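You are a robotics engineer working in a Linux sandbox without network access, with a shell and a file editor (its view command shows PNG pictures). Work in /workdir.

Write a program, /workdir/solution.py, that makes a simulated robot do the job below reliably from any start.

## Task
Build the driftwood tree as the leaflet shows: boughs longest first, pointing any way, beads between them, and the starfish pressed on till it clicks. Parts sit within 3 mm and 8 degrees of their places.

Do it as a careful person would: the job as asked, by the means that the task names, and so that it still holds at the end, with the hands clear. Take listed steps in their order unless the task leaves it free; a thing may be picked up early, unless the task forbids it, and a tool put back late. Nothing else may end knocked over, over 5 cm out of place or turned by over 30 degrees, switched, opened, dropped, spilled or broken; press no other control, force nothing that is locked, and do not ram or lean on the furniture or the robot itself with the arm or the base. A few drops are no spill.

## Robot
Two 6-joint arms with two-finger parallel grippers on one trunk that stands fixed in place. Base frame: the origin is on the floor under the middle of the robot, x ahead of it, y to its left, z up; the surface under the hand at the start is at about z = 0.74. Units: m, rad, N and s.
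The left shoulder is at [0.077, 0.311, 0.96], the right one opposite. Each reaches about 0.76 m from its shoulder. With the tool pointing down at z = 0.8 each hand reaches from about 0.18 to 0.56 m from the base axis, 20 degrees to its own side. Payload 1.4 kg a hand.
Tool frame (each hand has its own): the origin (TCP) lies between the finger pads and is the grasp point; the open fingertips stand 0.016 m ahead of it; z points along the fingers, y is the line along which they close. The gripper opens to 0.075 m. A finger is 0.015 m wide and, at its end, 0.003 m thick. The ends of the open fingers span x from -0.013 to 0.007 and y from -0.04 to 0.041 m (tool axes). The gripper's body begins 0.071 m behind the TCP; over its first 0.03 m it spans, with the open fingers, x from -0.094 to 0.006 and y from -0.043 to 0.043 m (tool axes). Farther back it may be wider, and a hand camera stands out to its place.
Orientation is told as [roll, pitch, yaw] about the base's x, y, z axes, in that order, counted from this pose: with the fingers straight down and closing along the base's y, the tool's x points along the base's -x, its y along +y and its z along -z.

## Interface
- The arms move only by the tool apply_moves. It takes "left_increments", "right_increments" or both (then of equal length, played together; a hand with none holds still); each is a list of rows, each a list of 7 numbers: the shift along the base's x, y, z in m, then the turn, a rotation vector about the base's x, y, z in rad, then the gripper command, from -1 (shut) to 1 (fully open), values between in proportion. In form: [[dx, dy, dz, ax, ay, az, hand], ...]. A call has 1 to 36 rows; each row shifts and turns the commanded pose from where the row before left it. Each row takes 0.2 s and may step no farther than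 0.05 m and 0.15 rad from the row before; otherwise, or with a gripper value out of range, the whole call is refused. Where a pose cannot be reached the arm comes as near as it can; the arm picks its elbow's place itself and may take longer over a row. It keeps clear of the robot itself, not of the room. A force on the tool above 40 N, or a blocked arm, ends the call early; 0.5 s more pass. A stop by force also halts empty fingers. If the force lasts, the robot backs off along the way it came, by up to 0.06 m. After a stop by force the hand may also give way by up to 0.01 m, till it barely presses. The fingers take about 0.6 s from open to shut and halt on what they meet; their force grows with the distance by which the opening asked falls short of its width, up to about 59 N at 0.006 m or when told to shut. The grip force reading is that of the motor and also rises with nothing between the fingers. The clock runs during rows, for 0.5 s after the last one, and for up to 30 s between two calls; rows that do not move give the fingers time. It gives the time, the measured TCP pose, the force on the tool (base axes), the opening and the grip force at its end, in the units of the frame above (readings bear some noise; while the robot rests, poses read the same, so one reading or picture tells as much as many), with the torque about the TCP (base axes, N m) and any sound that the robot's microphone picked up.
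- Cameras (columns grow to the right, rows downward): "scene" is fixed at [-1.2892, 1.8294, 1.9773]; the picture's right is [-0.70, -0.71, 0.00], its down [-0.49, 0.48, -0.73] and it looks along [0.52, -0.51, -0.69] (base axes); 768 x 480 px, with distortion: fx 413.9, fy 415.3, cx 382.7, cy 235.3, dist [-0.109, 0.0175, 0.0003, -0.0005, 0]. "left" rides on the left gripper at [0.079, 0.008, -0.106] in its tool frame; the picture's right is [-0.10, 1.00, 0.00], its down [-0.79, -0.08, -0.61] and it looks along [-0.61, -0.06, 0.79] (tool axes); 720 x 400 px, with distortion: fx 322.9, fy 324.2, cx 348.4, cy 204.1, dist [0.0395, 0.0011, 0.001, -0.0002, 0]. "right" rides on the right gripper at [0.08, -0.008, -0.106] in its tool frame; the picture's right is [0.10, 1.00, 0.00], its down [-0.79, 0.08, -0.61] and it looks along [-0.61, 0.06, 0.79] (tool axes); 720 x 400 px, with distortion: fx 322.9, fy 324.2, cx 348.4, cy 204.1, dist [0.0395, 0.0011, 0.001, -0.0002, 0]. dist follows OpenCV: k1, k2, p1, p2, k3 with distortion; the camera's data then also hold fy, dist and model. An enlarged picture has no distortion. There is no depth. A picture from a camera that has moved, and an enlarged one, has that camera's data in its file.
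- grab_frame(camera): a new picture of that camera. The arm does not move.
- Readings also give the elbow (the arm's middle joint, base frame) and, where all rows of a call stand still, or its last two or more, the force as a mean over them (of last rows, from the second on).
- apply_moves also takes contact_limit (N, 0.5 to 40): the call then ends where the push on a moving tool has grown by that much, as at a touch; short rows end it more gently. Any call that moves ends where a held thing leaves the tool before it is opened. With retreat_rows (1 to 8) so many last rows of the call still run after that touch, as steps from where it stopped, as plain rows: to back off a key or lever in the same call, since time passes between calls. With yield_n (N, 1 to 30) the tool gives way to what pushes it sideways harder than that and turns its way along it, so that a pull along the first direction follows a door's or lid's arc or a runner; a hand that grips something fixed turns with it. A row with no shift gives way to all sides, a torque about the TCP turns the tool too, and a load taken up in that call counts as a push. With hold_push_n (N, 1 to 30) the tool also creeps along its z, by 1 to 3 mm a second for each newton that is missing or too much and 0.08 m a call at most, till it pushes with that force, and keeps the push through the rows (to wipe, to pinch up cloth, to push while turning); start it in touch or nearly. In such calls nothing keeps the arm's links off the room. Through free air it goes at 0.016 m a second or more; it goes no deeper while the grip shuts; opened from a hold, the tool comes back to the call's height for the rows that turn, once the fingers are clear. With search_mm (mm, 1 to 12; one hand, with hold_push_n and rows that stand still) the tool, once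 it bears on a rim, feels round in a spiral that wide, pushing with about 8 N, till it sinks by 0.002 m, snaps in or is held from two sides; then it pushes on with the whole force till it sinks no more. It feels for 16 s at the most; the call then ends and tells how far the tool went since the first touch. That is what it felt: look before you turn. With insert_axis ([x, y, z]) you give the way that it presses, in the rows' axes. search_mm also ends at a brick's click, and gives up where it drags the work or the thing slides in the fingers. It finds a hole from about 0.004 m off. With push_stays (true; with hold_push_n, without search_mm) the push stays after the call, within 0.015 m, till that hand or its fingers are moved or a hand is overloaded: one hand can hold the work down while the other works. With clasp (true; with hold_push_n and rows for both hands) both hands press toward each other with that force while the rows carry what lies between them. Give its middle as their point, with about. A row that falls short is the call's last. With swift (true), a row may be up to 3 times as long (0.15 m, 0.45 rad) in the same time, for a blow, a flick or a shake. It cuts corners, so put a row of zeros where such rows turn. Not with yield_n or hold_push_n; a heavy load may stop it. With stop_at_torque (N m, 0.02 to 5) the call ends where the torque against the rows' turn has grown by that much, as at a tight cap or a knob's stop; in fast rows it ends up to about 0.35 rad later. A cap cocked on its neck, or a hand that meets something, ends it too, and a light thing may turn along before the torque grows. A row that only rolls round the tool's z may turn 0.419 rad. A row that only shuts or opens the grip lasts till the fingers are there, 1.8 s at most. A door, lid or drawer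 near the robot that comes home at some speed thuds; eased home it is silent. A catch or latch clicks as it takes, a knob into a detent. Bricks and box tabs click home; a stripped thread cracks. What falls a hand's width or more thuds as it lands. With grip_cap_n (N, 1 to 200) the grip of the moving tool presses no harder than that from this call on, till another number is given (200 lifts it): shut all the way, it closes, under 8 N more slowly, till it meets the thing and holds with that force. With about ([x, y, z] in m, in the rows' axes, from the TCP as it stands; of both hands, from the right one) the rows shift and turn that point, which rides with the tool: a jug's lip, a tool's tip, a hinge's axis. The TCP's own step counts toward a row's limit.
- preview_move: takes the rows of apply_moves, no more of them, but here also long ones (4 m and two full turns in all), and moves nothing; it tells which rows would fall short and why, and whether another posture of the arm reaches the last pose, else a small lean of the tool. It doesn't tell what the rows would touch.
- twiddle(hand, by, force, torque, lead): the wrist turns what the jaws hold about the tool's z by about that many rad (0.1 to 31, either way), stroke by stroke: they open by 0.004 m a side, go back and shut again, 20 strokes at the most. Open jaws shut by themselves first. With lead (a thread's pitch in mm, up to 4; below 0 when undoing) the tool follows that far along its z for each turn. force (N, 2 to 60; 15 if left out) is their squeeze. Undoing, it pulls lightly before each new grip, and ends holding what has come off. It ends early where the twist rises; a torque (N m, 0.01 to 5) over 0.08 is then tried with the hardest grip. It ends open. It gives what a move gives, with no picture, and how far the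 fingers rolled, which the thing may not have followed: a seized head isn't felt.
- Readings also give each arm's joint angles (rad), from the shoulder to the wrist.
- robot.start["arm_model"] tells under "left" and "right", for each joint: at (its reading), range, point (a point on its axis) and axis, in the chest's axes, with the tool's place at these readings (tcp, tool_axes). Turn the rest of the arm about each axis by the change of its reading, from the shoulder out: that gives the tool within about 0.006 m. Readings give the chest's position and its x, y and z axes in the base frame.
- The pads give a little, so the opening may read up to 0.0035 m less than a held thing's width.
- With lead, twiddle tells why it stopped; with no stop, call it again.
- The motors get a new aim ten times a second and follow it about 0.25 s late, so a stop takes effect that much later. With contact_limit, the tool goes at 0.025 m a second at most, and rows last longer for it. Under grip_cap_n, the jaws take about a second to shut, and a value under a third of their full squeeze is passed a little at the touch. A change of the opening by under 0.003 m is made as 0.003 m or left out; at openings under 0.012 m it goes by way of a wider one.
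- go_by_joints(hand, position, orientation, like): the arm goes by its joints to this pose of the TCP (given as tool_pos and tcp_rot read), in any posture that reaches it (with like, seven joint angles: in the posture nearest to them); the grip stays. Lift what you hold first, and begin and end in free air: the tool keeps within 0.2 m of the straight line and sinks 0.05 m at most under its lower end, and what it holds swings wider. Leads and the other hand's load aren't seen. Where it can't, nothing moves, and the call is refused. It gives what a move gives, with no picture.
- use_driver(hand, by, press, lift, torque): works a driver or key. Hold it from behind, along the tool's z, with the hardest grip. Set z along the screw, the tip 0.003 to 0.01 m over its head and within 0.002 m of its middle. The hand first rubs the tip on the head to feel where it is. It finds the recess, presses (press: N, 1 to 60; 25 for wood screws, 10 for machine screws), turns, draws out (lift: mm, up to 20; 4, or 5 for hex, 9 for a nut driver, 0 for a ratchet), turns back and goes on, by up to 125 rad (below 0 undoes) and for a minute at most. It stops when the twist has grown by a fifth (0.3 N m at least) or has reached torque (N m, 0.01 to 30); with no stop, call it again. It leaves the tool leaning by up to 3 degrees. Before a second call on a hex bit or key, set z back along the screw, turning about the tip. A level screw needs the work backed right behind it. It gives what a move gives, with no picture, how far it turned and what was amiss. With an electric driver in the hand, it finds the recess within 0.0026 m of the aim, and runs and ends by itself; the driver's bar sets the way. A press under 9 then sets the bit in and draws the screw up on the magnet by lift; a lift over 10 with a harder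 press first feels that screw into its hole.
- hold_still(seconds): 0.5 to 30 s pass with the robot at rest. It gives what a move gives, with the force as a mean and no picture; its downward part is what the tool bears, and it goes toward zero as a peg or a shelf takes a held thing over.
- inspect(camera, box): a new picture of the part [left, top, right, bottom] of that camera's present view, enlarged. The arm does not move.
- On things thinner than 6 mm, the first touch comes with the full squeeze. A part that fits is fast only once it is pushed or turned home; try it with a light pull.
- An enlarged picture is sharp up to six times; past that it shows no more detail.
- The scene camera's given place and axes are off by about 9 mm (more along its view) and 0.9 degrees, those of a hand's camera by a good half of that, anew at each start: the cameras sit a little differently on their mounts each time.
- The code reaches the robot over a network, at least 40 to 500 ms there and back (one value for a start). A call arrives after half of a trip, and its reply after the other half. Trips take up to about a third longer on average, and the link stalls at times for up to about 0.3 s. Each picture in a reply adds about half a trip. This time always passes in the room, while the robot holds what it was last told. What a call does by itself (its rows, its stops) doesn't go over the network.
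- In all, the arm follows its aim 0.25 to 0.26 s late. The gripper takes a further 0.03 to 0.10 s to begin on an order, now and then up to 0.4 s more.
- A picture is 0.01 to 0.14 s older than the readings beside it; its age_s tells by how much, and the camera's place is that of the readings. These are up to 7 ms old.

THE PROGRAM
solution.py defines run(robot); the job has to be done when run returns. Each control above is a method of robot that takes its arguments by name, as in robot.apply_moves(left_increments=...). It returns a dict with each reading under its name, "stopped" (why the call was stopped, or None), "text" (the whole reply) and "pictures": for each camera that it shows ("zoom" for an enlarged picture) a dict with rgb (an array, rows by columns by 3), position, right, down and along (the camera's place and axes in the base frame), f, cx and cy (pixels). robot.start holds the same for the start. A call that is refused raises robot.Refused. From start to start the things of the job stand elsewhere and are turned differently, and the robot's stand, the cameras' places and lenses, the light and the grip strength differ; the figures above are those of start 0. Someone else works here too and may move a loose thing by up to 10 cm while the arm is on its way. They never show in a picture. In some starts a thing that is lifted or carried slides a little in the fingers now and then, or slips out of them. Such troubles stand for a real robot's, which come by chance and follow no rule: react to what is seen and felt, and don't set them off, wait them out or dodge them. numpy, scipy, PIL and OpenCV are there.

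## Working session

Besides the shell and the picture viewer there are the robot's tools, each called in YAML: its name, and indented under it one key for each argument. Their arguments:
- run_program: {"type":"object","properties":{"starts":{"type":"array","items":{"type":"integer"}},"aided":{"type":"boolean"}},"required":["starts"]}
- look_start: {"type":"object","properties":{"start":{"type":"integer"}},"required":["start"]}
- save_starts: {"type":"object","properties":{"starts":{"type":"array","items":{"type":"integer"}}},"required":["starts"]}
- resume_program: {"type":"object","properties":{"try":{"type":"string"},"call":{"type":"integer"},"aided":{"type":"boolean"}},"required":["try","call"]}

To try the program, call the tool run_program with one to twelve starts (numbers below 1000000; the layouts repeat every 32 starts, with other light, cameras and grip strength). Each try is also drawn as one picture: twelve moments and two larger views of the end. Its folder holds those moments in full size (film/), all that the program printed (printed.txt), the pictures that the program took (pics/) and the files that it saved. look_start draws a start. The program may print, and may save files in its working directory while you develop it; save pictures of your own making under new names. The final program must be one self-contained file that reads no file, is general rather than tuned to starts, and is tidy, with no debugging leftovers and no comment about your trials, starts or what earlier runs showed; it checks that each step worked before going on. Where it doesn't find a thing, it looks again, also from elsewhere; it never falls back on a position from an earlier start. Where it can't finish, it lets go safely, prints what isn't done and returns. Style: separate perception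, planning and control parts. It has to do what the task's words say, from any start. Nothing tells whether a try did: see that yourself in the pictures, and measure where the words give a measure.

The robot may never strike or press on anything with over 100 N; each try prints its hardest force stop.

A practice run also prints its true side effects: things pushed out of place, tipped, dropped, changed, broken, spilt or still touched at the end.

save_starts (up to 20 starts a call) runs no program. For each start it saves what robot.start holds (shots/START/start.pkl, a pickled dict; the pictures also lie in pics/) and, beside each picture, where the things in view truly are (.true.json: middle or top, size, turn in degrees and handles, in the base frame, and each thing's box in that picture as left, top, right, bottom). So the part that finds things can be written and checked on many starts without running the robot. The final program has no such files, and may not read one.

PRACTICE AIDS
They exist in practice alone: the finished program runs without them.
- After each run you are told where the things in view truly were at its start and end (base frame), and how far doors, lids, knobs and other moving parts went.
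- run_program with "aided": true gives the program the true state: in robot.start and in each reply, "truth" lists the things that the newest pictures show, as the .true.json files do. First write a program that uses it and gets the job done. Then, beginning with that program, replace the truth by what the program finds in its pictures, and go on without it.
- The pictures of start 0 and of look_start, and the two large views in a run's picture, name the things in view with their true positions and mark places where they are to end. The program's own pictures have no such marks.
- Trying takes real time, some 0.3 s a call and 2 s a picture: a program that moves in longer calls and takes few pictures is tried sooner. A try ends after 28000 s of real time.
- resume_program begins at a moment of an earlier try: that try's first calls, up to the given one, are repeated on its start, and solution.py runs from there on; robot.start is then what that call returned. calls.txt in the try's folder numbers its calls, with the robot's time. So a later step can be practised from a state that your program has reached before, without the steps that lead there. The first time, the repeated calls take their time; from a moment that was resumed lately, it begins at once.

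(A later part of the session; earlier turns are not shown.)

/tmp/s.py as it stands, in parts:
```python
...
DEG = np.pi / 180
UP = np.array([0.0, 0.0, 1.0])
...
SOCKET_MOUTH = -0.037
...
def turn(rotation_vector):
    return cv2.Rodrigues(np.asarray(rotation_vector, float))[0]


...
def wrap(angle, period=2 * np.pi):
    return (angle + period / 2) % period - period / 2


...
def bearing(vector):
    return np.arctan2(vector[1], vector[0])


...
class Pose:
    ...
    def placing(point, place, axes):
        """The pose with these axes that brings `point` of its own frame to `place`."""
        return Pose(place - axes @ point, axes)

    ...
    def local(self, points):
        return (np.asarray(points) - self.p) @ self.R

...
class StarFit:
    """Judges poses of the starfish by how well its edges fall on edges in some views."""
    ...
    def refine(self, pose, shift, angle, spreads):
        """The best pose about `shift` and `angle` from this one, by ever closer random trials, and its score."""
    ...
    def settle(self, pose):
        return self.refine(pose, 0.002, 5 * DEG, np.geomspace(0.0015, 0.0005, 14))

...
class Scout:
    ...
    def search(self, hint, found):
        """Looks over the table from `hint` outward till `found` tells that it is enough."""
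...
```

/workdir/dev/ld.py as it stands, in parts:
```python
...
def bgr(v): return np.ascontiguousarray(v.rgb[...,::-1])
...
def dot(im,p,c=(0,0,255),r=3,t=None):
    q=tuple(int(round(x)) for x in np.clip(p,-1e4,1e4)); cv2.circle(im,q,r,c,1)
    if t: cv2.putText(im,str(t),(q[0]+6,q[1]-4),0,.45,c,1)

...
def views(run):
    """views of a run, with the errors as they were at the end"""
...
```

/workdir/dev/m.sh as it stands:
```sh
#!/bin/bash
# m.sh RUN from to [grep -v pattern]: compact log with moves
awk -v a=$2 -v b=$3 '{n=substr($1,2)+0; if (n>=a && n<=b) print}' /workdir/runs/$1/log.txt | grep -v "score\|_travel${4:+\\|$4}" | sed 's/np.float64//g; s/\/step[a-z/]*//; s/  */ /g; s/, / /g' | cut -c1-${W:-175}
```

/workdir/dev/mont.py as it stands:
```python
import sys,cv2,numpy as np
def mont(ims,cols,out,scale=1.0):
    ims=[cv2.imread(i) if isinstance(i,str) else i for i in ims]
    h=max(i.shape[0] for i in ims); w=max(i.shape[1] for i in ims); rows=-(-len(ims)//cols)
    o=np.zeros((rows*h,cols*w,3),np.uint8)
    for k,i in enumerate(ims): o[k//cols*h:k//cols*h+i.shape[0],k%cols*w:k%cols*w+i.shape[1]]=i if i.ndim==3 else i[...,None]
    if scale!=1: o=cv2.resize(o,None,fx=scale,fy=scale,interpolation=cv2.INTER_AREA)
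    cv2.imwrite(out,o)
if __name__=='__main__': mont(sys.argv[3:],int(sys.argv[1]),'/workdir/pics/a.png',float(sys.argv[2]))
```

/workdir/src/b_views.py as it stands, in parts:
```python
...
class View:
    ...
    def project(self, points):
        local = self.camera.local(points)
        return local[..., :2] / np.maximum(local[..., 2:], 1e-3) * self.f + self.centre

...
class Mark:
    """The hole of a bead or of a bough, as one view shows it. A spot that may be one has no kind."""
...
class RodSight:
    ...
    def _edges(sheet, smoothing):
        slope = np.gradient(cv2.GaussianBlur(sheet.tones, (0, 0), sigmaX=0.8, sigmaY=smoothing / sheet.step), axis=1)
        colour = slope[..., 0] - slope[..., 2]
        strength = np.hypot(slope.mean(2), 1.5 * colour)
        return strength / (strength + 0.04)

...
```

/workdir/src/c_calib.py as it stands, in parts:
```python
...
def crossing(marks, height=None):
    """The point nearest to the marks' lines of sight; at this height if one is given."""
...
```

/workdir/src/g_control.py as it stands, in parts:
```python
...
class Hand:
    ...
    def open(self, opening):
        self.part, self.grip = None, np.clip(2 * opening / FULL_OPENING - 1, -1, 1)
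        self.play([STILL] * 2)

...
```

View /workdir/pics/a.png

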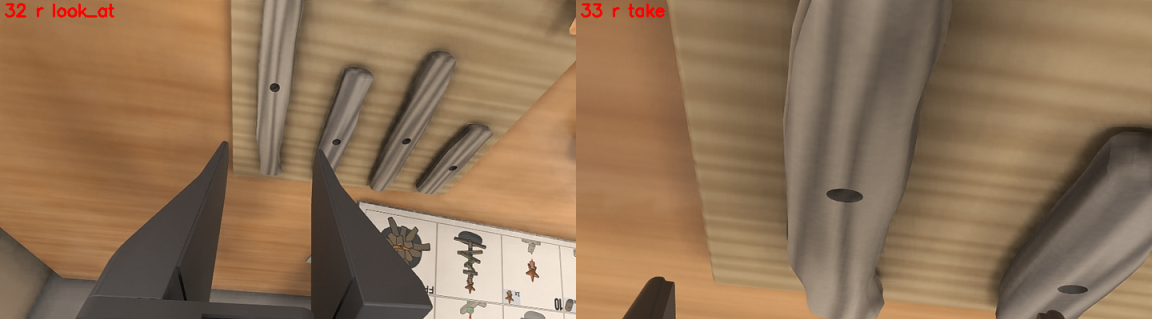

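```bash
cd /workdir; grep -h "out of reach" runs/033_start{38,48,51}/log.txt | sed 's/out of reach.*(row/ (row/; s/  */ /g; s/F .* w//' | cut -c1-210; grep "plan 1[45]\|SETBACK" runs/033_start48/log.txt | cut -c1-130; n=$(grep "press 19" runs/033_start38/log.txt | head -1 | sed 's/\[\([0-9]*\)\].*/\1/'); dev/m.sh 033_start38 $((n-16)) $((n+16)) | cut -c1-200
```

```text
[343] mv r 13 arrive/lay_down d [ -1.6 0.4 -51. ] p [0.3003, 0.0981, 0.8311] ould meet the robot's body; short by 0.005 m and 0.0 rad)
[344] mv r 12 arrive/lay_down d [ -1.6 0.2 -49.1] p [0.3004, 0.0979, 0.8274] ould meet the robot's body; short by 0.003 m and 0.0 rad)
[345] mv r 14 lay_down/step d [ -1.8 0.7 -62.4] p [0.3003, 0.0979, 0.8272] ould meet the robot's body; short by 0.004 m and 0.0 rad)
[307] mv r 13 arrive/lay_down d [ -1.9 0.3 -50.6] p [0.3093, 0.0862, 0.7973] ould meet the robot's body; short by 0.006 m and 0.0 rad)
[308] mv r 9 arrive/lay_down d [ -1.3 0.4 -20.5] p [0.3091, 0.0857, 0.7905] ould meet the robot's body; short by 0.003 m and 0.0 rad)
[309] mv r 10 lay_down/step d [ -1.3 1.2 -30.7] p [0.3092, 0.0865, 0.7695] ould meet the robot's body; short by 0.004 m and 0.0 rad)
[311] mv r 14 lay_down/step d [-12.7 6.3 60.2] p [0.3091, 0.0865, 0.7695] ould meet the robot's body; short by 0.004 m and 0.0 rad)
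[323] mv l 13 _travel/reach/go d [-6.9 13.9 -7.7] p [0.2974, 0.0702, 0.8203] ould meet the robot's body; short by 0.004 m and 0.052 rad)
[325] mv l 11 arrive/take d [ 8.2 -1.9 -33.4] p [0.2974, 0.0702, 0.8203] ould meet the robot's body; short by 0.004 m and 0.017 rad)
[589] mv l 13 let_go/thread d [-44. 22.2 -7.7] p [0.4465, 0.1161, 1.0097]  0.0557 0.1 left hand (row 11: joint 4 at its end (1 is at the shoulder); short by 0.004 m and 0.017 rad)
[493] plan 14 bough 0.067 [0.5847 0.2985 0.762 ] left False [-0.0074 -0.0035  0.0079]
[506] SETBACK the bough has slipped out of the left hand
[516] plan 14 bough 0.067 [0.586 0.298 0.762] left False [-0.0074 -0.0035  0.0079]
[540] plan 14 bough 0.067 [0.3436 0.0773 0.754 ] left True [-0.0088 -0.      0.0042]
[574] plan 15 star 0.030 [ 0.3879 -0.0354  0.7548] left True [ 0.0154  0.     -0.012 ]
[607] SETBACK the star does not go on the rod
[621] plan 15 star 0.030 [ 0.3882 -0.0345  0.7548] left True [ 0.0154  0.     -0.012 ]
[653] SETBACK the star does not go on the rod
[667] plan 15 star 0.030 [ 0.3884 -0.0352  0.7551] left True [ 0.0151  0.     -0.012 ]
[700] SETBACK the star does not go on the rod
[714] plan 15 star 0.030 [ 0.3889 -0.036   0.7555] left True [ 0.0155  0.     -0.012 ]
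[568] mv l 3 arrive/line_up d [-1.2 0.3 -0. ] p [0.5146 0.1519 0.9972] F [-0.2 -0.1 -0.1] w 0.0362 16.8
[569] pic 151 r _gauge/gauge/line_up
[569] gauge right hd 94 tip off [ 0.2 -0.7 1.7] way [-1. -0. 12.] m 0.4 -0.6
[571] pic 152 r _gauge/gauge/line_up
[571] gauge right hd 35 tip off [ 0.5 1. -2.4] way [-1.1 -0. 11.9] m -0.4 -0.0
[571] offset [-0.7591 0.7219 11.8989]
[571] truth ('topper' [0.51 0.146 1.032] 66.0 6)
[572] mv l 14 lower/thread d [ 0.4 -0.9 -29.8] p [0.5151 0.151 0.9713] F [0.3 0.4 0.5] w 0.0362 17.2
[572] lower [-0.114 0.0822 4.0531]
[574] mv l 2 open/let_go/thread d [0. 0. 0.] p [0.5151 0.1511 0.971] F [-0.3 0.4 0.0] w 0.056 0.2
[575] mv l 13 let_go/thread d [-47.2 16.2 -0.7] p [0.4692 0.1677 0.9694] F [0.5 -0.8 0.3] w 0.056 0.1
[577] pic 153 l look_at/star_on_rod/press_star
[577] upright 0.69 [-6.3177 0.1536 -1.0715] 0.9956782973616559 169.59077637063388
[578] mv l 2 open/press_star d [0. 0. 0.] p [0.423 0.1756 0.98] F [0.8 1.0 -0.7] w 0.0256 0.1
[580] mv l 15 arrive/press_star d [ 68.5 -12.1 -0.1] p [0.5437 0.14 1.0137] F [-1.4 0.7 -0.4] w 0.0256 0.1
[581] mv l 3 arrive/press_star d [0.6 1.4 0. ] p [0.5444 0.1412 1.0137] F [-0.6 1.1 0.0] w 0.0256 0.1
[582] mv l 8 press_star d [ -0.3 0.2 -18.2] p [0.5461 0.1408 0.9998] F [0.1 0.2 1.3] w 0.0256 0.0
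[583] mv l 5 _bear_down/press/press_star d [ -7.6 2.9 -30.3] p [0.5463 0.1412 0.9988] F [-0.4 0.4 4.1] w 0.0256 0.1
[584] mv l 5 _bear_down/press/press_star d [-10. 3.4 -29.4] p [0.5483 0.1402 1.006] F [-1.0 0.0 -0.8] w 0.0256 0.0 stopped in row 5 (left hand): the arm was blocked (hand on s
[584] press 19 True False
[585] mv l 7 arrive/press_star d [-4. 1.2 5.4] p [0.542 0.1424 1.001] F [-0.2 0.3 0.4] w 0.0256 0.1
[586] mv l 7 arrive/press_star d [ 2.3 -1. 10.4] p [0.5443 0.1415 1.0104] F [-0.8 0.5 0.4] w 0.0256 0.1
[587] mv l 8 press_star d [ -0.2 -0.1 -14.9] p [0.5448 0.1416 1.0018] F [0.2 -0.6 0.3] w 0.0256 0.1
[588] mv l 5 _bear_down/press/press_star d [ -7.5 2.9 -30.3] p [0.544 0.1419 0.9992] F [0.3 -1.0 3.1] w 0.0256 0.0
[589] mv l 5 _bear_down/press/press_star d [ -9. 3.5 -29.2] p [0.5461 0.1413 1.0059] F [-0.5 0.7 -0.2] w 0.0256 0.1 stopped in row 5 (left hand): the arm was blocked (hand on 
[589] press 24 True False
[590] mv l 6 arrive/press_star d [-1.8 0.1 5.5] p [0.5425 0.1415 1.0013] F [0.7 -0.6 -0.1] w 0.0256 0.0
[591] mv l 7 arrive/press_star d [ 1.8 -0.1 10.1] p [0.5439 0.1417 1.0116] F [1.1 -0.4 -0.1] w 0.0256 0.1
[592] mv l 8 press_star d [ 0.2 -0.3 -16.1] p [0.5445 0.1416 1.0001] F [-1.1 0.1 0.3] w 0.0256 0.0
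[593] mv l 5 _bear_down/press/press_star d [ -7.6 2.9 -30.2] p [0.5445 0.142 0.9991] F [0.3 -0.2 3.9] w 0.0256 0.2
[594] mv l 5 _bear_down/press/press_star d [ -9.8 3.4 -29.3] p [0.5463 0.1413 1.0065] F [0.0 0.7 -0.7] w 0.0256 0.1 stopped in row 5 (left hand): the arm was blocked (hand on 
[594] press 30 True False
[595] mv l 7 arrive/press_star d [-2.1 0.1 0.2] p [0.5432 0.1417 0.9998] F [0.9 0.4 -0.4] w 0.0256 0.0
[596] mv l 7 arrive/press_star d [ 1.1 -0.3 11.6] p [0.5438 0.1417 1.0069] F [-0.6 -0.4 0.6] w 0.0256 0.1
[597] mv l 15 press_star d [-68.1 12.4 4.7] p [0.4764 0.1542 1.0159] F [1.9 -0.8 -0.6] w 0.0256 0.1
[597] SETBACK the starfish has not clicked home
[599] pic 154 l look_at/star_on_rod/press_star
[599] upright 0.69 [-4.2028 3.533 -1.9224] 0.9964268539582941 169.41838085179148
[600] mv l 2 open/press_star d [0. 0. 0.] p [0.4251 0.1733 0.9828] F [1.5 -0.4 -0.3] w 0.0256 0.1
```

```bash
cd /workdir; grep "^\[584\] *mv" runs/033_start38/log.txt | cut -c130-; for r in 030_start0 030_start2 033_start9 033_start48 033_start51; do echo $r; grep "_bear_down" runs/$r/log.txt | sed 's/.*press_star//; s/  */ /g; s/ w 0.0[0-9]* [0-9.]*//' | cut -c1-200; done; echo; grep "_bear_down" runs/033_start38/log.txt | sed 's/.*press_star//; s/  */ /g; s/ w 0.0[0-9]* [0-9.]*//' | cut -c1-100 | awk 'NR>6 && NR<20'
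```

```text
topped in row 5 (left hand): the arm was blocked (hand on something outside); the commanded pose is now the measured one
030_start0
/step d [ -4. 2. -30.3] p [0.5158, 0.1405, 1.0391] F [-1.0, 1.1, 4.1]
/step d [ -6.1 3. -29.6] p [0.5164, 0.1412, 1.0372] F [-1.3, 0.7, 6.4]
/step d [ -5.9 1.9 -19.3] p [0.5161, 0.1416, 1.0359] F [-2.2, -0.3, 8.1]
/step d [ -6.6 1.9 -18.8] p [0.5156, 0.1405, 1.0338] F [-2.2, 0.9, 10.5]
/step d [-39.8 18.7 -77.6] p [0.515, 0.1412, 1.04] F [-2.5, 1.3, 2.3] heard: snap stopped in row 6 (left hand): the arm was blocked (hand on something outside); the commanded pose is now the measured 
030_start2
/step d [ -3.9 -1.4 -25.5] p [0.5183, 0.0102, 1.0266] F [-0.9, -0.9, 4.2]
/step d [ -5.4 -1.3 -24.9] p [0.518, 0.0108, 1.0256] F [-2.2, -1.6, 7.9]
/step d [ -4.2 -1.6 -16.2] p [0.5164, 0.0106, 1.024] F [-3.1, -3.7, 10.5]
/step d [ -3.2 -1.6 -15.9] p [0.5154, 0.0105, 1.0221] F [-3.6, -3.4, 12.2]
/step d [-27.2 -11.1 -66.2] p [0.5141, 0.0114, 1.0284] F [-0.4, -0.5, 0.3] heard: snap stopped in row 6 (right hand): the arm was blocked (hand on something outside); the commanded pose is now the mea
033_start9
/step d [ -5.2 1.8 -28.8] p [0.4749, 0.1898, 1.0295] F [0.8, 0.0, 3.8]
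/step d [ -6.8 2.7 -28.1] p [0.4751, 0.1902, 1.0282] F [0.8, 0.5, 5.7]
/step d [ -5.8 1.8 -18.3] p [0.4756, 0.1912, 1.0265] F [-1.5, 0.4, 8.4]
/step d [ -7.3 1.1 -17.7] p [0.4753, 0.1907, 1.0247] F [-0.5, -0.4, 10.5]
/step d [-43.7 14. -72.6] p [0.4756, 0.1909, 1.0304] F [-2.3, 0.4, 2.1] heard: snap stopped in row 6 (left hand): the arm was blocked (hand on something outside); the commanded pose is now the measure
033_start48
/step d [ -3.8 1.8 -30.8] p [0.5155, 0.1377, 1.042] F [-1.0, -0.5, 4.8]
/step d [ -5.8 2.3 -30.2] p [0.5154, 0.1377, 1.04] F [-1.3, -0.5, 6.2]
/step d [ -4.9 2. -19.7] p [0.516, 0.138, 1.0388] F [-3.5, 0.3, 9.0]
/step d [ -6.5 2.1 -19.2] p [0.5164, 0.1377, 1.0366] F [-3.8, 1.4, 11.0]
/step d [-41.2 17.6 -79.2] p [0.5157, 0.1373, 1.0431] F [-3.2, 0.6, 2.9] heard: snap stopped in row 6 (left hand): the arm was blocked (hand on something outside); the commanded pose is now the measur
033_start51
/step d [ -3.2 2.1 -31. ] p [0.5105, 0.0859, 1.0478] F [-0.2, 1.0, 4.2]
/step d [ -6.3 3.5 -30.4] p [0.5106, 0.0863, 1.0456] F [-1.1, 0.1, 6.5]
/step d [ -5.9 2.7 -19.8] p [0.51, 0.0859, 1.0443] F [-0.7, -0.3, 9.0]
/step d [ -6.3 3.7 -19.4] p [0.5082, 0.0855, 1.0426] F [1.4, 0.1, 10.0]
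/step d [-35.8 23. -80.1] p [0.508, 0.0849, 1.0485] F [-2.6, 1.2, 2.7] heard: snap stopped in row 6 (left hand): the arm was blocked (hand on something outside); the commanded pose is now the measured

/step d [ -7.6 2.8 -30.3] p [0.5456, 0.1445, 0.9993] F [0.8, -0.1, 3.3]
/step d [ -9.1 2.7 -29.4] p [0.5493, 0.1441, 1.0066] F [-0.4, -0.3, -1.0] stopped in row 5 (left han
/step d [ -7.7 2.9 -30.2] p [0.5444, 0.1427, 0.9994] F [-0.2, -0.8, 4.3]
/step d [ -9.3 3.7 -29.3] p [0.5467, 0.1424, 1.0053] F [-0.4, -0.2, 0.4] stopped in row 5 (left hand
/step d [ -7.5 2.8 -30.3] p [0.5452, 0.1439, 0.9998] F [0.6, 0.5, 2.5]
/step d [ -8.9 2.6 -29.4] p [0.5476, 0.1433, 1.0052] F [0.8, 0.0, -0.1] stopped in row 5 (left hand)
/step d [ -7.5 2.9 -30. ] p [0.5461, 0.1428, 0.9997] F [0.9, 0.4, 4.0]
/step d [ -9.1 3.9 -29.1] p [0.5492, 0.143, 1.006] F [-0.1, 1.3, 0.0] stopped in row 5 (left hand): 
/step d [ -7.3 2.8 -30.1] p [0.545, 0.1439, 0.9997] F [-0.6, -0.3, 2.8]
/step d [ -9.4 3.9 -29.1] p [0.547, 0.1439, 1.0063] F [-0.5, -1.1, -0.4] stopped in row 5 (left hand
/step d [ -7.4 2.9 -30.1] p [0.5451, 0.1437, 0.9998] F [0.4, 0.0, 2.2]
/step d [ -8.7 2.8 -29. ] p [0.5474, 0.1433, 1.0059] F [0.7, -0.3, 0.7] stopped in row 5 (left hand)
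/step d [ -7.6 2.9 -30.1] p [0.5467, 0.1442, 0.9994] F [-1.0, -1.2, 3.6]
```

```bash
cd /workdir; ls runs/033_start38/film; grep -h "blocked" runs/02[5-9]_start0/log.txt | sed 's/  */ /g; s/the arm was.*//' | cut -c1-170 | tail -8; cat dev/e18.py
```

```text
00_0s.png
01_54s.png
02_99s.png
03_182s.png
04_296s.png
05_471s.png
06_657s.png
07_909s.png
08_1126s.png
09_1397s.png
10_1638s.png
11_2008s.png
[162] mv l 6 bear_down/dev_run/run/<module> d [-10.7 4.7 -26.7] p [0.4884, 0.1488, 1.0248] F [1.5, 0.8, 1.9] w 0.0345 56.7 stopped in row 6 (left hand): 
[170] mv l 5 dev_run/run/<module>/_run_code d [-50.1 17.8 -87.5] p [0.5164, 0.1402, 1.0404] F [-2.2, 0.3, 2.0] w 0.0255 0.0 heard: snap stopped in row 5 (left hand): 
[210] mv l 6 _bear_down/press/press_star/step d [-39.5 18.7 -77.3] p [0.5164, 0.1398, 1.0395] F [-2.9, 0.8, 4.2] w 0.0255 0.1 heard: snap stopped in row 6 (left hand): 

def dev_run(robot):
    b=load(robot,'/workdir/runs/023_start0/state_66.pkl'); fake_tree(b); b.surveyed=True; b.clicked=False; b.bench.tip_certain=True
    b.build(); b.clear_away(); L('clicked',b.clicked); b.crew.hands[0].look(); st()
```

View /workdir/runs/033_start38/film.png

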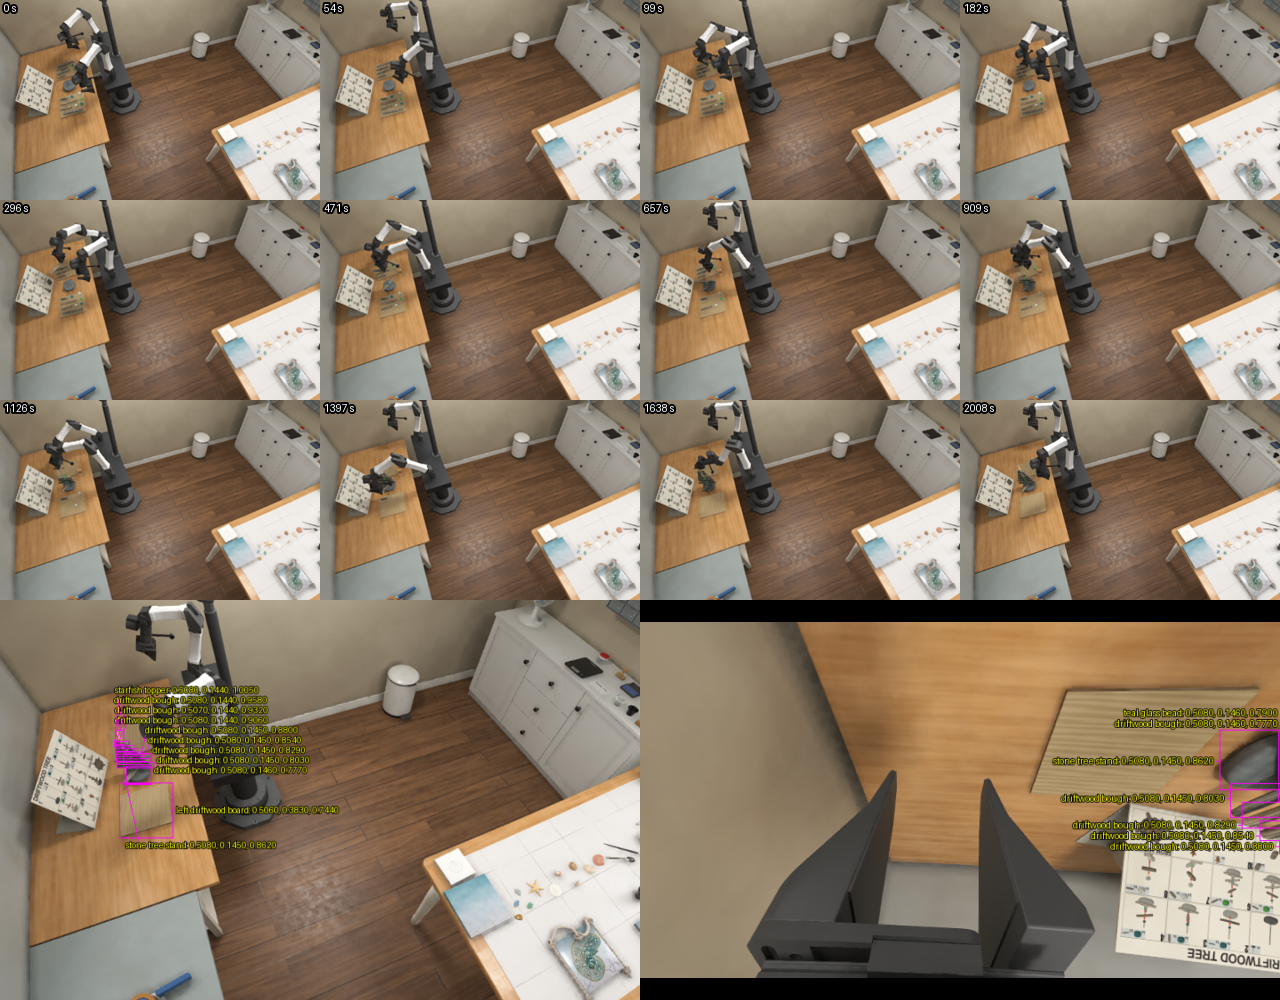

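```bash
cd /workdir; dev/m.sh 033_start48 498 507 " pic" | cut -c1-170; echo; dev/m.sh 033_start48 579 607 " pic\|gauge\|line_up" | cut -c1-170; dev/m.sh 033_start48 720 745 " pic\|gauge\|line_up\|take" | cut -c1-170
```

```text
[500] mv l 11 arrive/take d [ 1.3 -15.8 -32.1] p [0.5966 0.308 0.8026] F [-1.2 0.8 0.4] w 0.0439 0.1
[501] mv l 6 arrive/take d [-3.1 -1.5 -7.6] p [0.5936 0.3069 0.7936] F [2.9 -0.1 0.5] w 0.0439 0.0
[502] mv l 9 arrive/take d [ 0.1 -0.3 -20.6] p [0.5938 0.3057 0.7754] F [-0.5 0.5 0.9] w 0.0439 0.0
[503] mv l 4 arrive/take d [-0.1 0.9 -2.4] p [0.594 0.3069 0.7757] F [0.4 1.2 2.6] w 0.0439 0.3
[504] mv l 4 arrive/take d [-0.3 -0.3 -2.7] p [0.5939 0.3067 0.7754] F [-0.1 0.3 3.2] w 0.0439 0.1
[505] mv l 2 close_on/take d [0. 0. 0.] p [0.5939 0.3066 0.7765] F [0.1 0.6 3.7] w 0.023 58.2
[506] mv l 14 take d [-0.5 -0.3 60.1] p [0.5908 0.3058 0.8204] F [-0.8 0.6 0.0] w 0.0 44.3 stopped in row 13 (left hand): the held thing left the tool; the commanded pose
[506] SETBACK the bough has slipped out of the left hand
[507] mv l 2 open/let_go/free_hands d [0. 0. 0.] p [0.5909 0.3055 0.8206] F [-0.2 0.3 -0.1] w 0.0436 0.1

[580] refit 0.61 miss 0.8
[581] mv l 12 arrive/take d [ 9.8 -10.8 -39. ] p [0.3755 -0.0456 0.7879] F [-0.5 1.5 0.2] w 0.0558 0.1
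[582] mv l 9 arrive/take d [ 1. -0.6 -22.8] p [0.3773 -0.048 0.7696] F [-0.8 0.4 2.6] w 0.0558 0.0
[583] mv l 5 arrive/take d [-0.8 1.8 -4.5] p [0.3775 -0.0478 0.7692] F [-0.6 1.4 4.5] w 0.0558 0.0
[584] mv l 5 arrive/take d [-1. 1.6 -4.1] p [0.378 -0.0476 0.769] F [-1.0 1.2 4.8] w 0.0558 0.0
[585] mv l 2 close_on/take d [0. 0. 0.] p [0.377 -0.0479 0.7648] F [-1.6 1.2 2.6] w 0.036 16.5
[586] mv l 14 take d [ 0. 0.7 60.1] p [0.3758 -0.0414 0.8107] F [0.8 0.5 -0.8] w 0.036 17.3
[589] mv l 8 arrive/thread d [ 1.1 1. -19.9] p [0.4854 0.1474 1.0453] F [-0.1 -0.2 1.2] w 0.036 16.5
[593] offset [-1.6389 0.1967 14.7203]
[593] truth ('topper' [0.512 0.144 1.035] 67.0 9)
[598] offset [ 0.1275 -0.2215 11.8902]
[598] truth ('topper' [0.514 0.144 1.032] 67.0 10)
[599] mv l 14 lower/thread d [ -0.2 0.2 -30.2] p [0.4895 0.1462 1.0251] F [-3.0 0.2 0.8] w 0.0356 17.0
[599] lower [ 3.0062 -1.1118 12.8827]
[600] mv l 7 lower/thread d [-0. 0. 13.] p [0.4885 0.1465 1.022] F [1.1 -1.3 -1.3] w 0.0356 16.7
[601] mv l 9 arrive/thread d [-1.4 0.6 24.9] p [0.4866 0.1473 1.0481] F [0.0 -0.4 -0.2] w 0.0356 17.1
[604] offset [-0.3648 0.0879 17.3833]
[604] truth ('topper' [0.514 0.143 1.037] 68.0 11)
[605] mv l 15 lower/thread d [ 0.6 -0.3 -35.7] p [0.4877 0.1473 1.0248] F [-1.7 0.1 0.4] w 0.0356 17.3
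[605] lower [ 0.9837 0.0768 11.911 ]
[606] mv l 7 lower/thread d [-0. 0. 12.] p [0.4879 0.1472 1.0232] F [-0.2 -0.8 -1.4] w 0.0356 17.0
[607] mv l 10 arrive/thread d [-0.7 -0.1 29.9] p [0.4872 0.1474 1.0544] F [-0.7 -0.1 -0.6] w 0.0356 16.9
[607] SETBACK the star does not go on the rod
[720] refit 0.61 miss 1.2
[729] mv l 9 arrive/thread d [ 0.3 1.8 -21. ] p [0.4852 0.1487 1.0457] F [-0.5 0.1 0.5] w 0.0356 17.3
[733] offset [-1.7916 0.8075 14.8859]
[733] truth ('topper' [0.512 0.145 1.035] 68.0 9)
[738] offset [-0.0094 0.5029 12.711 ]
[738] truth ('topper' [0.514 0.145 1.033] 68.0 9)
[739] mv l 14 lower/thread d [ -0.1 -0.5 -31.1] p [0.4884 0.1465 1.0258] F [-1.8 0.4 1.9] w 0.0356 17.1
[739] lower [ 2.2425 -0.7223 13.4949]
[740] mv l 7 lower/thread d [-0. 0. 13.6] p [0.4884 0.1467 1.0238] F [-0.2 -0.1 0.0] w 0.0356 17.0
[741] mv l 9 arrive/thread d [-1.5 0.3 23.2] p [0.4866 0.1471 1.0477] F [0.2 0.6 -1.2] w 0.0356 16.7
[744] offset [-0.8466 0.5064 17.1265]
[744] truth ('topper' [0.514 0.143 1.037] 68.0 12)
[745] mv l 15 lower/thread d [ 0.7 -0.6 -35.5] p [0.4869 0.1462 1.0213] F [-2.3 0.2 1.4] w 0.0356 17.5
[745] lower [-0.1445 -0.3909 8.7239]
```

```bash
cd /workdir; cat > dev/t40.py <<'E'
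exec(open('/workdir/dev/ld.py').read())
import re,time
D=[]
for r in ('030_start0','030_start2','033_start9','033_start38','033_start48','033_start51'):
    V=views(r); txt=open('/workdir/runs/'+r+'/log.txt').read()
    tip=np.array(re.search(r'\] tip \[([^\]]*)\]',txt)[1].split(),float)
    G=[v for v in V if '_gauge' in v.who and hasattr(v,'dots') and any('star' in t['name'] and t['centre'][2]>1 for t in v.truth)]
    for a,b in zip(G,G[1:]):
        if b.call-a.call!=2 or D and D[-1][2] is a: continue
        t=[t for t in a.truth if 'star' in t['name']][0]; rod=np.mean([u['centre'] for u in a.truth if 'bough' in u['name']],0)
        mouth=crossing([Mark(v,v.dots[0][0],'x') for v in(a,b)]); tp=crossing([Mark(v,v.dots[1][0],'x') for v in(a,b)])
        lean=(np.array(t['centre'])-rod-(mouth-tp))[:2]/.036
        D.append((r,a,b,mouth,t['yaw'],t['tilt'],lean))
pickle.dump(D,open('/workdir/dev/tilt.pkl','wb'))
ims=[]
for r,a,b,mouth,yaw,tilt,lean in D:
    R=turn(UP*(yaw+90)*DEG); g=Pose.placing(UP*SOCKET_MOUTH,mouth,R); t0=time.time()
    fit=StarFit([a,b]); p,sc=fit.settle(fit.refine(g,.002,8*DEG,np.geomspace(.0025,.001,10))[0])
    print(r[-2:],a.n,'true',tilt,(lean/DEG).round(),'fit %.2f'%sc,(p.R[:2,2]/DEG).round(1),'yaw %.0f'%(wrap(bearing(p.R[:,0])-(yaw+90)*DEG)/DEG),'%.1fs'%(time.time()-t0))
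    if len(ims)<12 and (r!='033_start48' or len(ims)<10) and (not ims or last!=r):
      for v in(a,b):
        im=bgr(v).copy()
        for q in v.project(p@fit._edges(p.local(v.camera.p))[0]): dot(im,q,(0,0,255),1)
        ims.append(im)
    last=r
mont(ims,4,'/workdir/pics/a.png',.55)
E
python3 dev/t40.py
```

```text
t0 142 true 2 [-1. -4.] fit 0.54 [-4.8 -3.7] yaw 1 0.2s
t0 144 true 2 [-2. -4.] fit 0.54 [-5.5 -3.8] yaw 1 0.2s
t2 143 true 12 [13.  2.] fit 0.57 [ 9.  -6.8] yaw -1 0.2s
t2 145 true 12 [12.  1.] fit 0.60 [ 9.3 -2.9] yaw -3 0.2s
t2 147 true 13 [14.  1.] fit 0.55 [10. -8.] yaw 1 0.2s
t9 134 true 4 [3. 2.] fit 0.49 [3.6 6.3] yaw -9 0.2s
38 149 true 5 [5. 2.] fit 0.55 [0.2 1.2] yaw -3 0.2s
38 151 true 6 [4. 1.] fit 0.54 [3.3 3.6] yaw -6 0.2s
48 148 true 9 [ 9. -2.] fit 0.51 [ 7.  -1.2] yaw 3 0.2s
48 150 true 10 [10. -1.] fit 0.50 [ 7.2 -0.6] yaw -0 0.2s
48 152 true 11 [10. -4.] fit 0.50 [ 7.9 -0.5] yaw -0 0.2s
48 159 true 8 [ 8. -1.] fit 0.50 [ 5.2 -0.8] yaw -1 0.2s
48 161 true 8 [ 8. -2.] fit 0.50 [ 4.8 -0.7] yaw -1 0.2s
48 163 true 8 [ 7. -1.] fit 0.50 [ 2.2 -1.3] yaw -2 0.2s
48 170 true 10 [10. -2.] fit 0.51 [ 6.9 -1.1] yaw 0 0.2s
48 172 true 10 [10. -2.] fit 0.50 [ 4.8 -1.1] yaw -0 0.2s
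48 174 true 11 [10. -2.] fit 0.50 [ 8.1 -1.2] yaw -0 0.2s
48 181 true 9 [10. -2.] fit 0.52 [ 6.2 -0.5] yaw -0 0.2s
48 183 true 9 [10. -1.] fit 0.51 [ 5.9 -1.1] yaw 1 0.2s
48 185 true 13 [11. -4.] fit 0.51 [ 6.6 -1.3] yaw -1 0.2s
51 150 true 4 [ 4. -0.] fit 0.57 [0.1 7.2] yaw -7 0.2s
51 152 true 4 [5. 0.] fit 0.53 [-2.7  7.7] yaw -8 0.2s
```

View /workdir/pics/a.png

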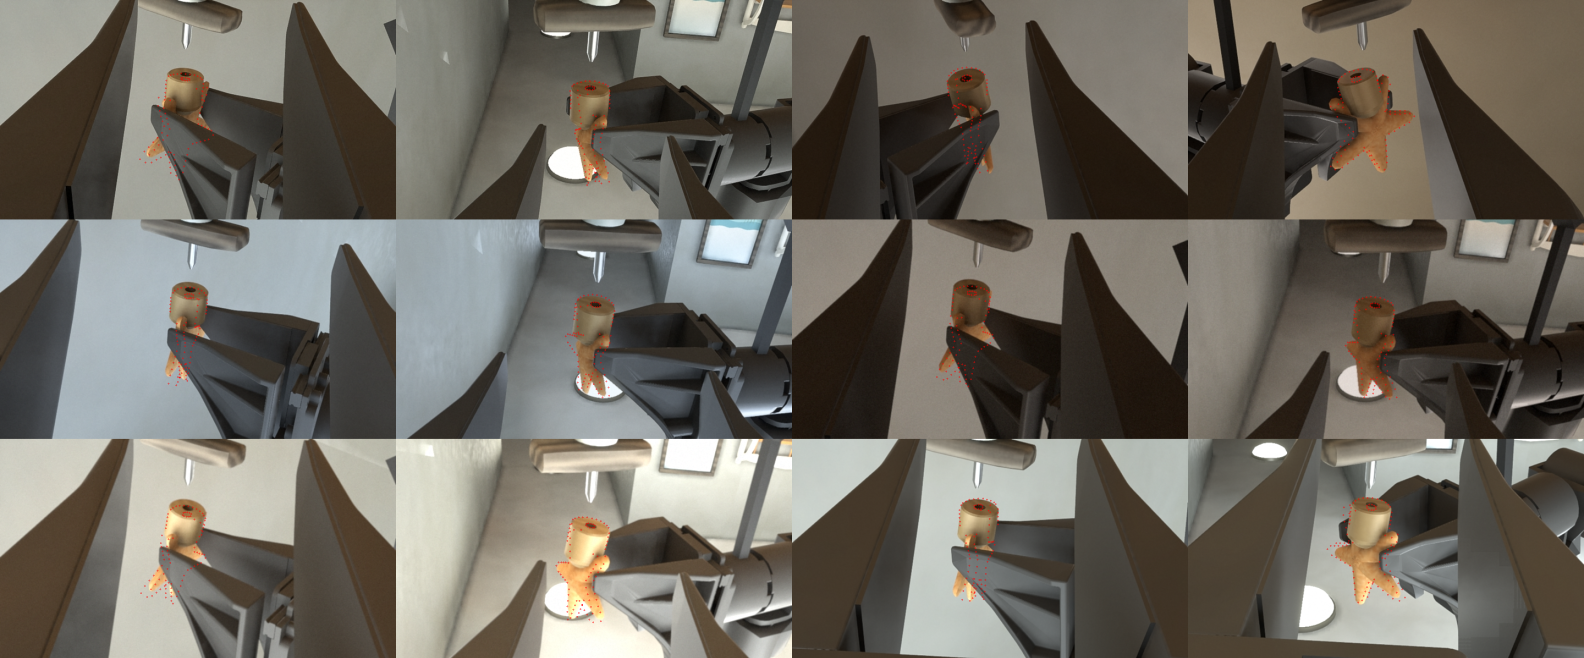

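```bash
cd /workdir; wc -l src/*.py; ls dev | head -100
```

```text
   271 src/a_base.py
    69 src/b_vheld.py
   316 src/b_views.py
   139 src/b_wstar.py
   112 src/c_calib.py
   165 src/d_bench.py
   144 src/e_plan.py
   225 src/f_moves.py
   195 src/g_control.py
   228 src/h_scout.py
   230 src/i_job.py
  2094 total
D.pkl
build.sh
cal1.pkl
cal1.py
cal2.py
cals.pkl
cands.pkl
dry.py
dry.sh
e1.py
e10.py
e11.py
e12.py
e13.py
e14.py
e15.py
e16.py
e17.py
e18.py
e2.py
e3.py
e4.py
e5.py
e6.py
e7.py
e8.py
e9.py
fake.py
gauge.pkl
gtcal.pkl
gtcal.py
h.py
kin.py
lay.pkl
ld.py
log.py
m.sh
marks22.pkl
marks22b.pkl
mont.py
moved.py
p1.py
pnp0.py
rows.pkl
s.sh
sol_030.py
sol_031.py
starfit.pkl
sub.py
t1.py
t10.py
t11.py
t12.py
t13.py
t14.py
t15.py
t16.py
t17.py
t18.py
t19.py
t2.py
t20.py
t21.py
t22.py
t23.py
t24.py
t25.py
t26.py
t27.py
t28.py
t29.py
t3.py
t30.py
t31.py
t32.py
t33.py
t34.py
t35.py
t36.py
t37.py
t38.py
t39.py
t4.py
t40.py
t5.py
t6.py
t7.py
t8.py
t9.py
t_ik.py
tilt.pkl
v.py
```

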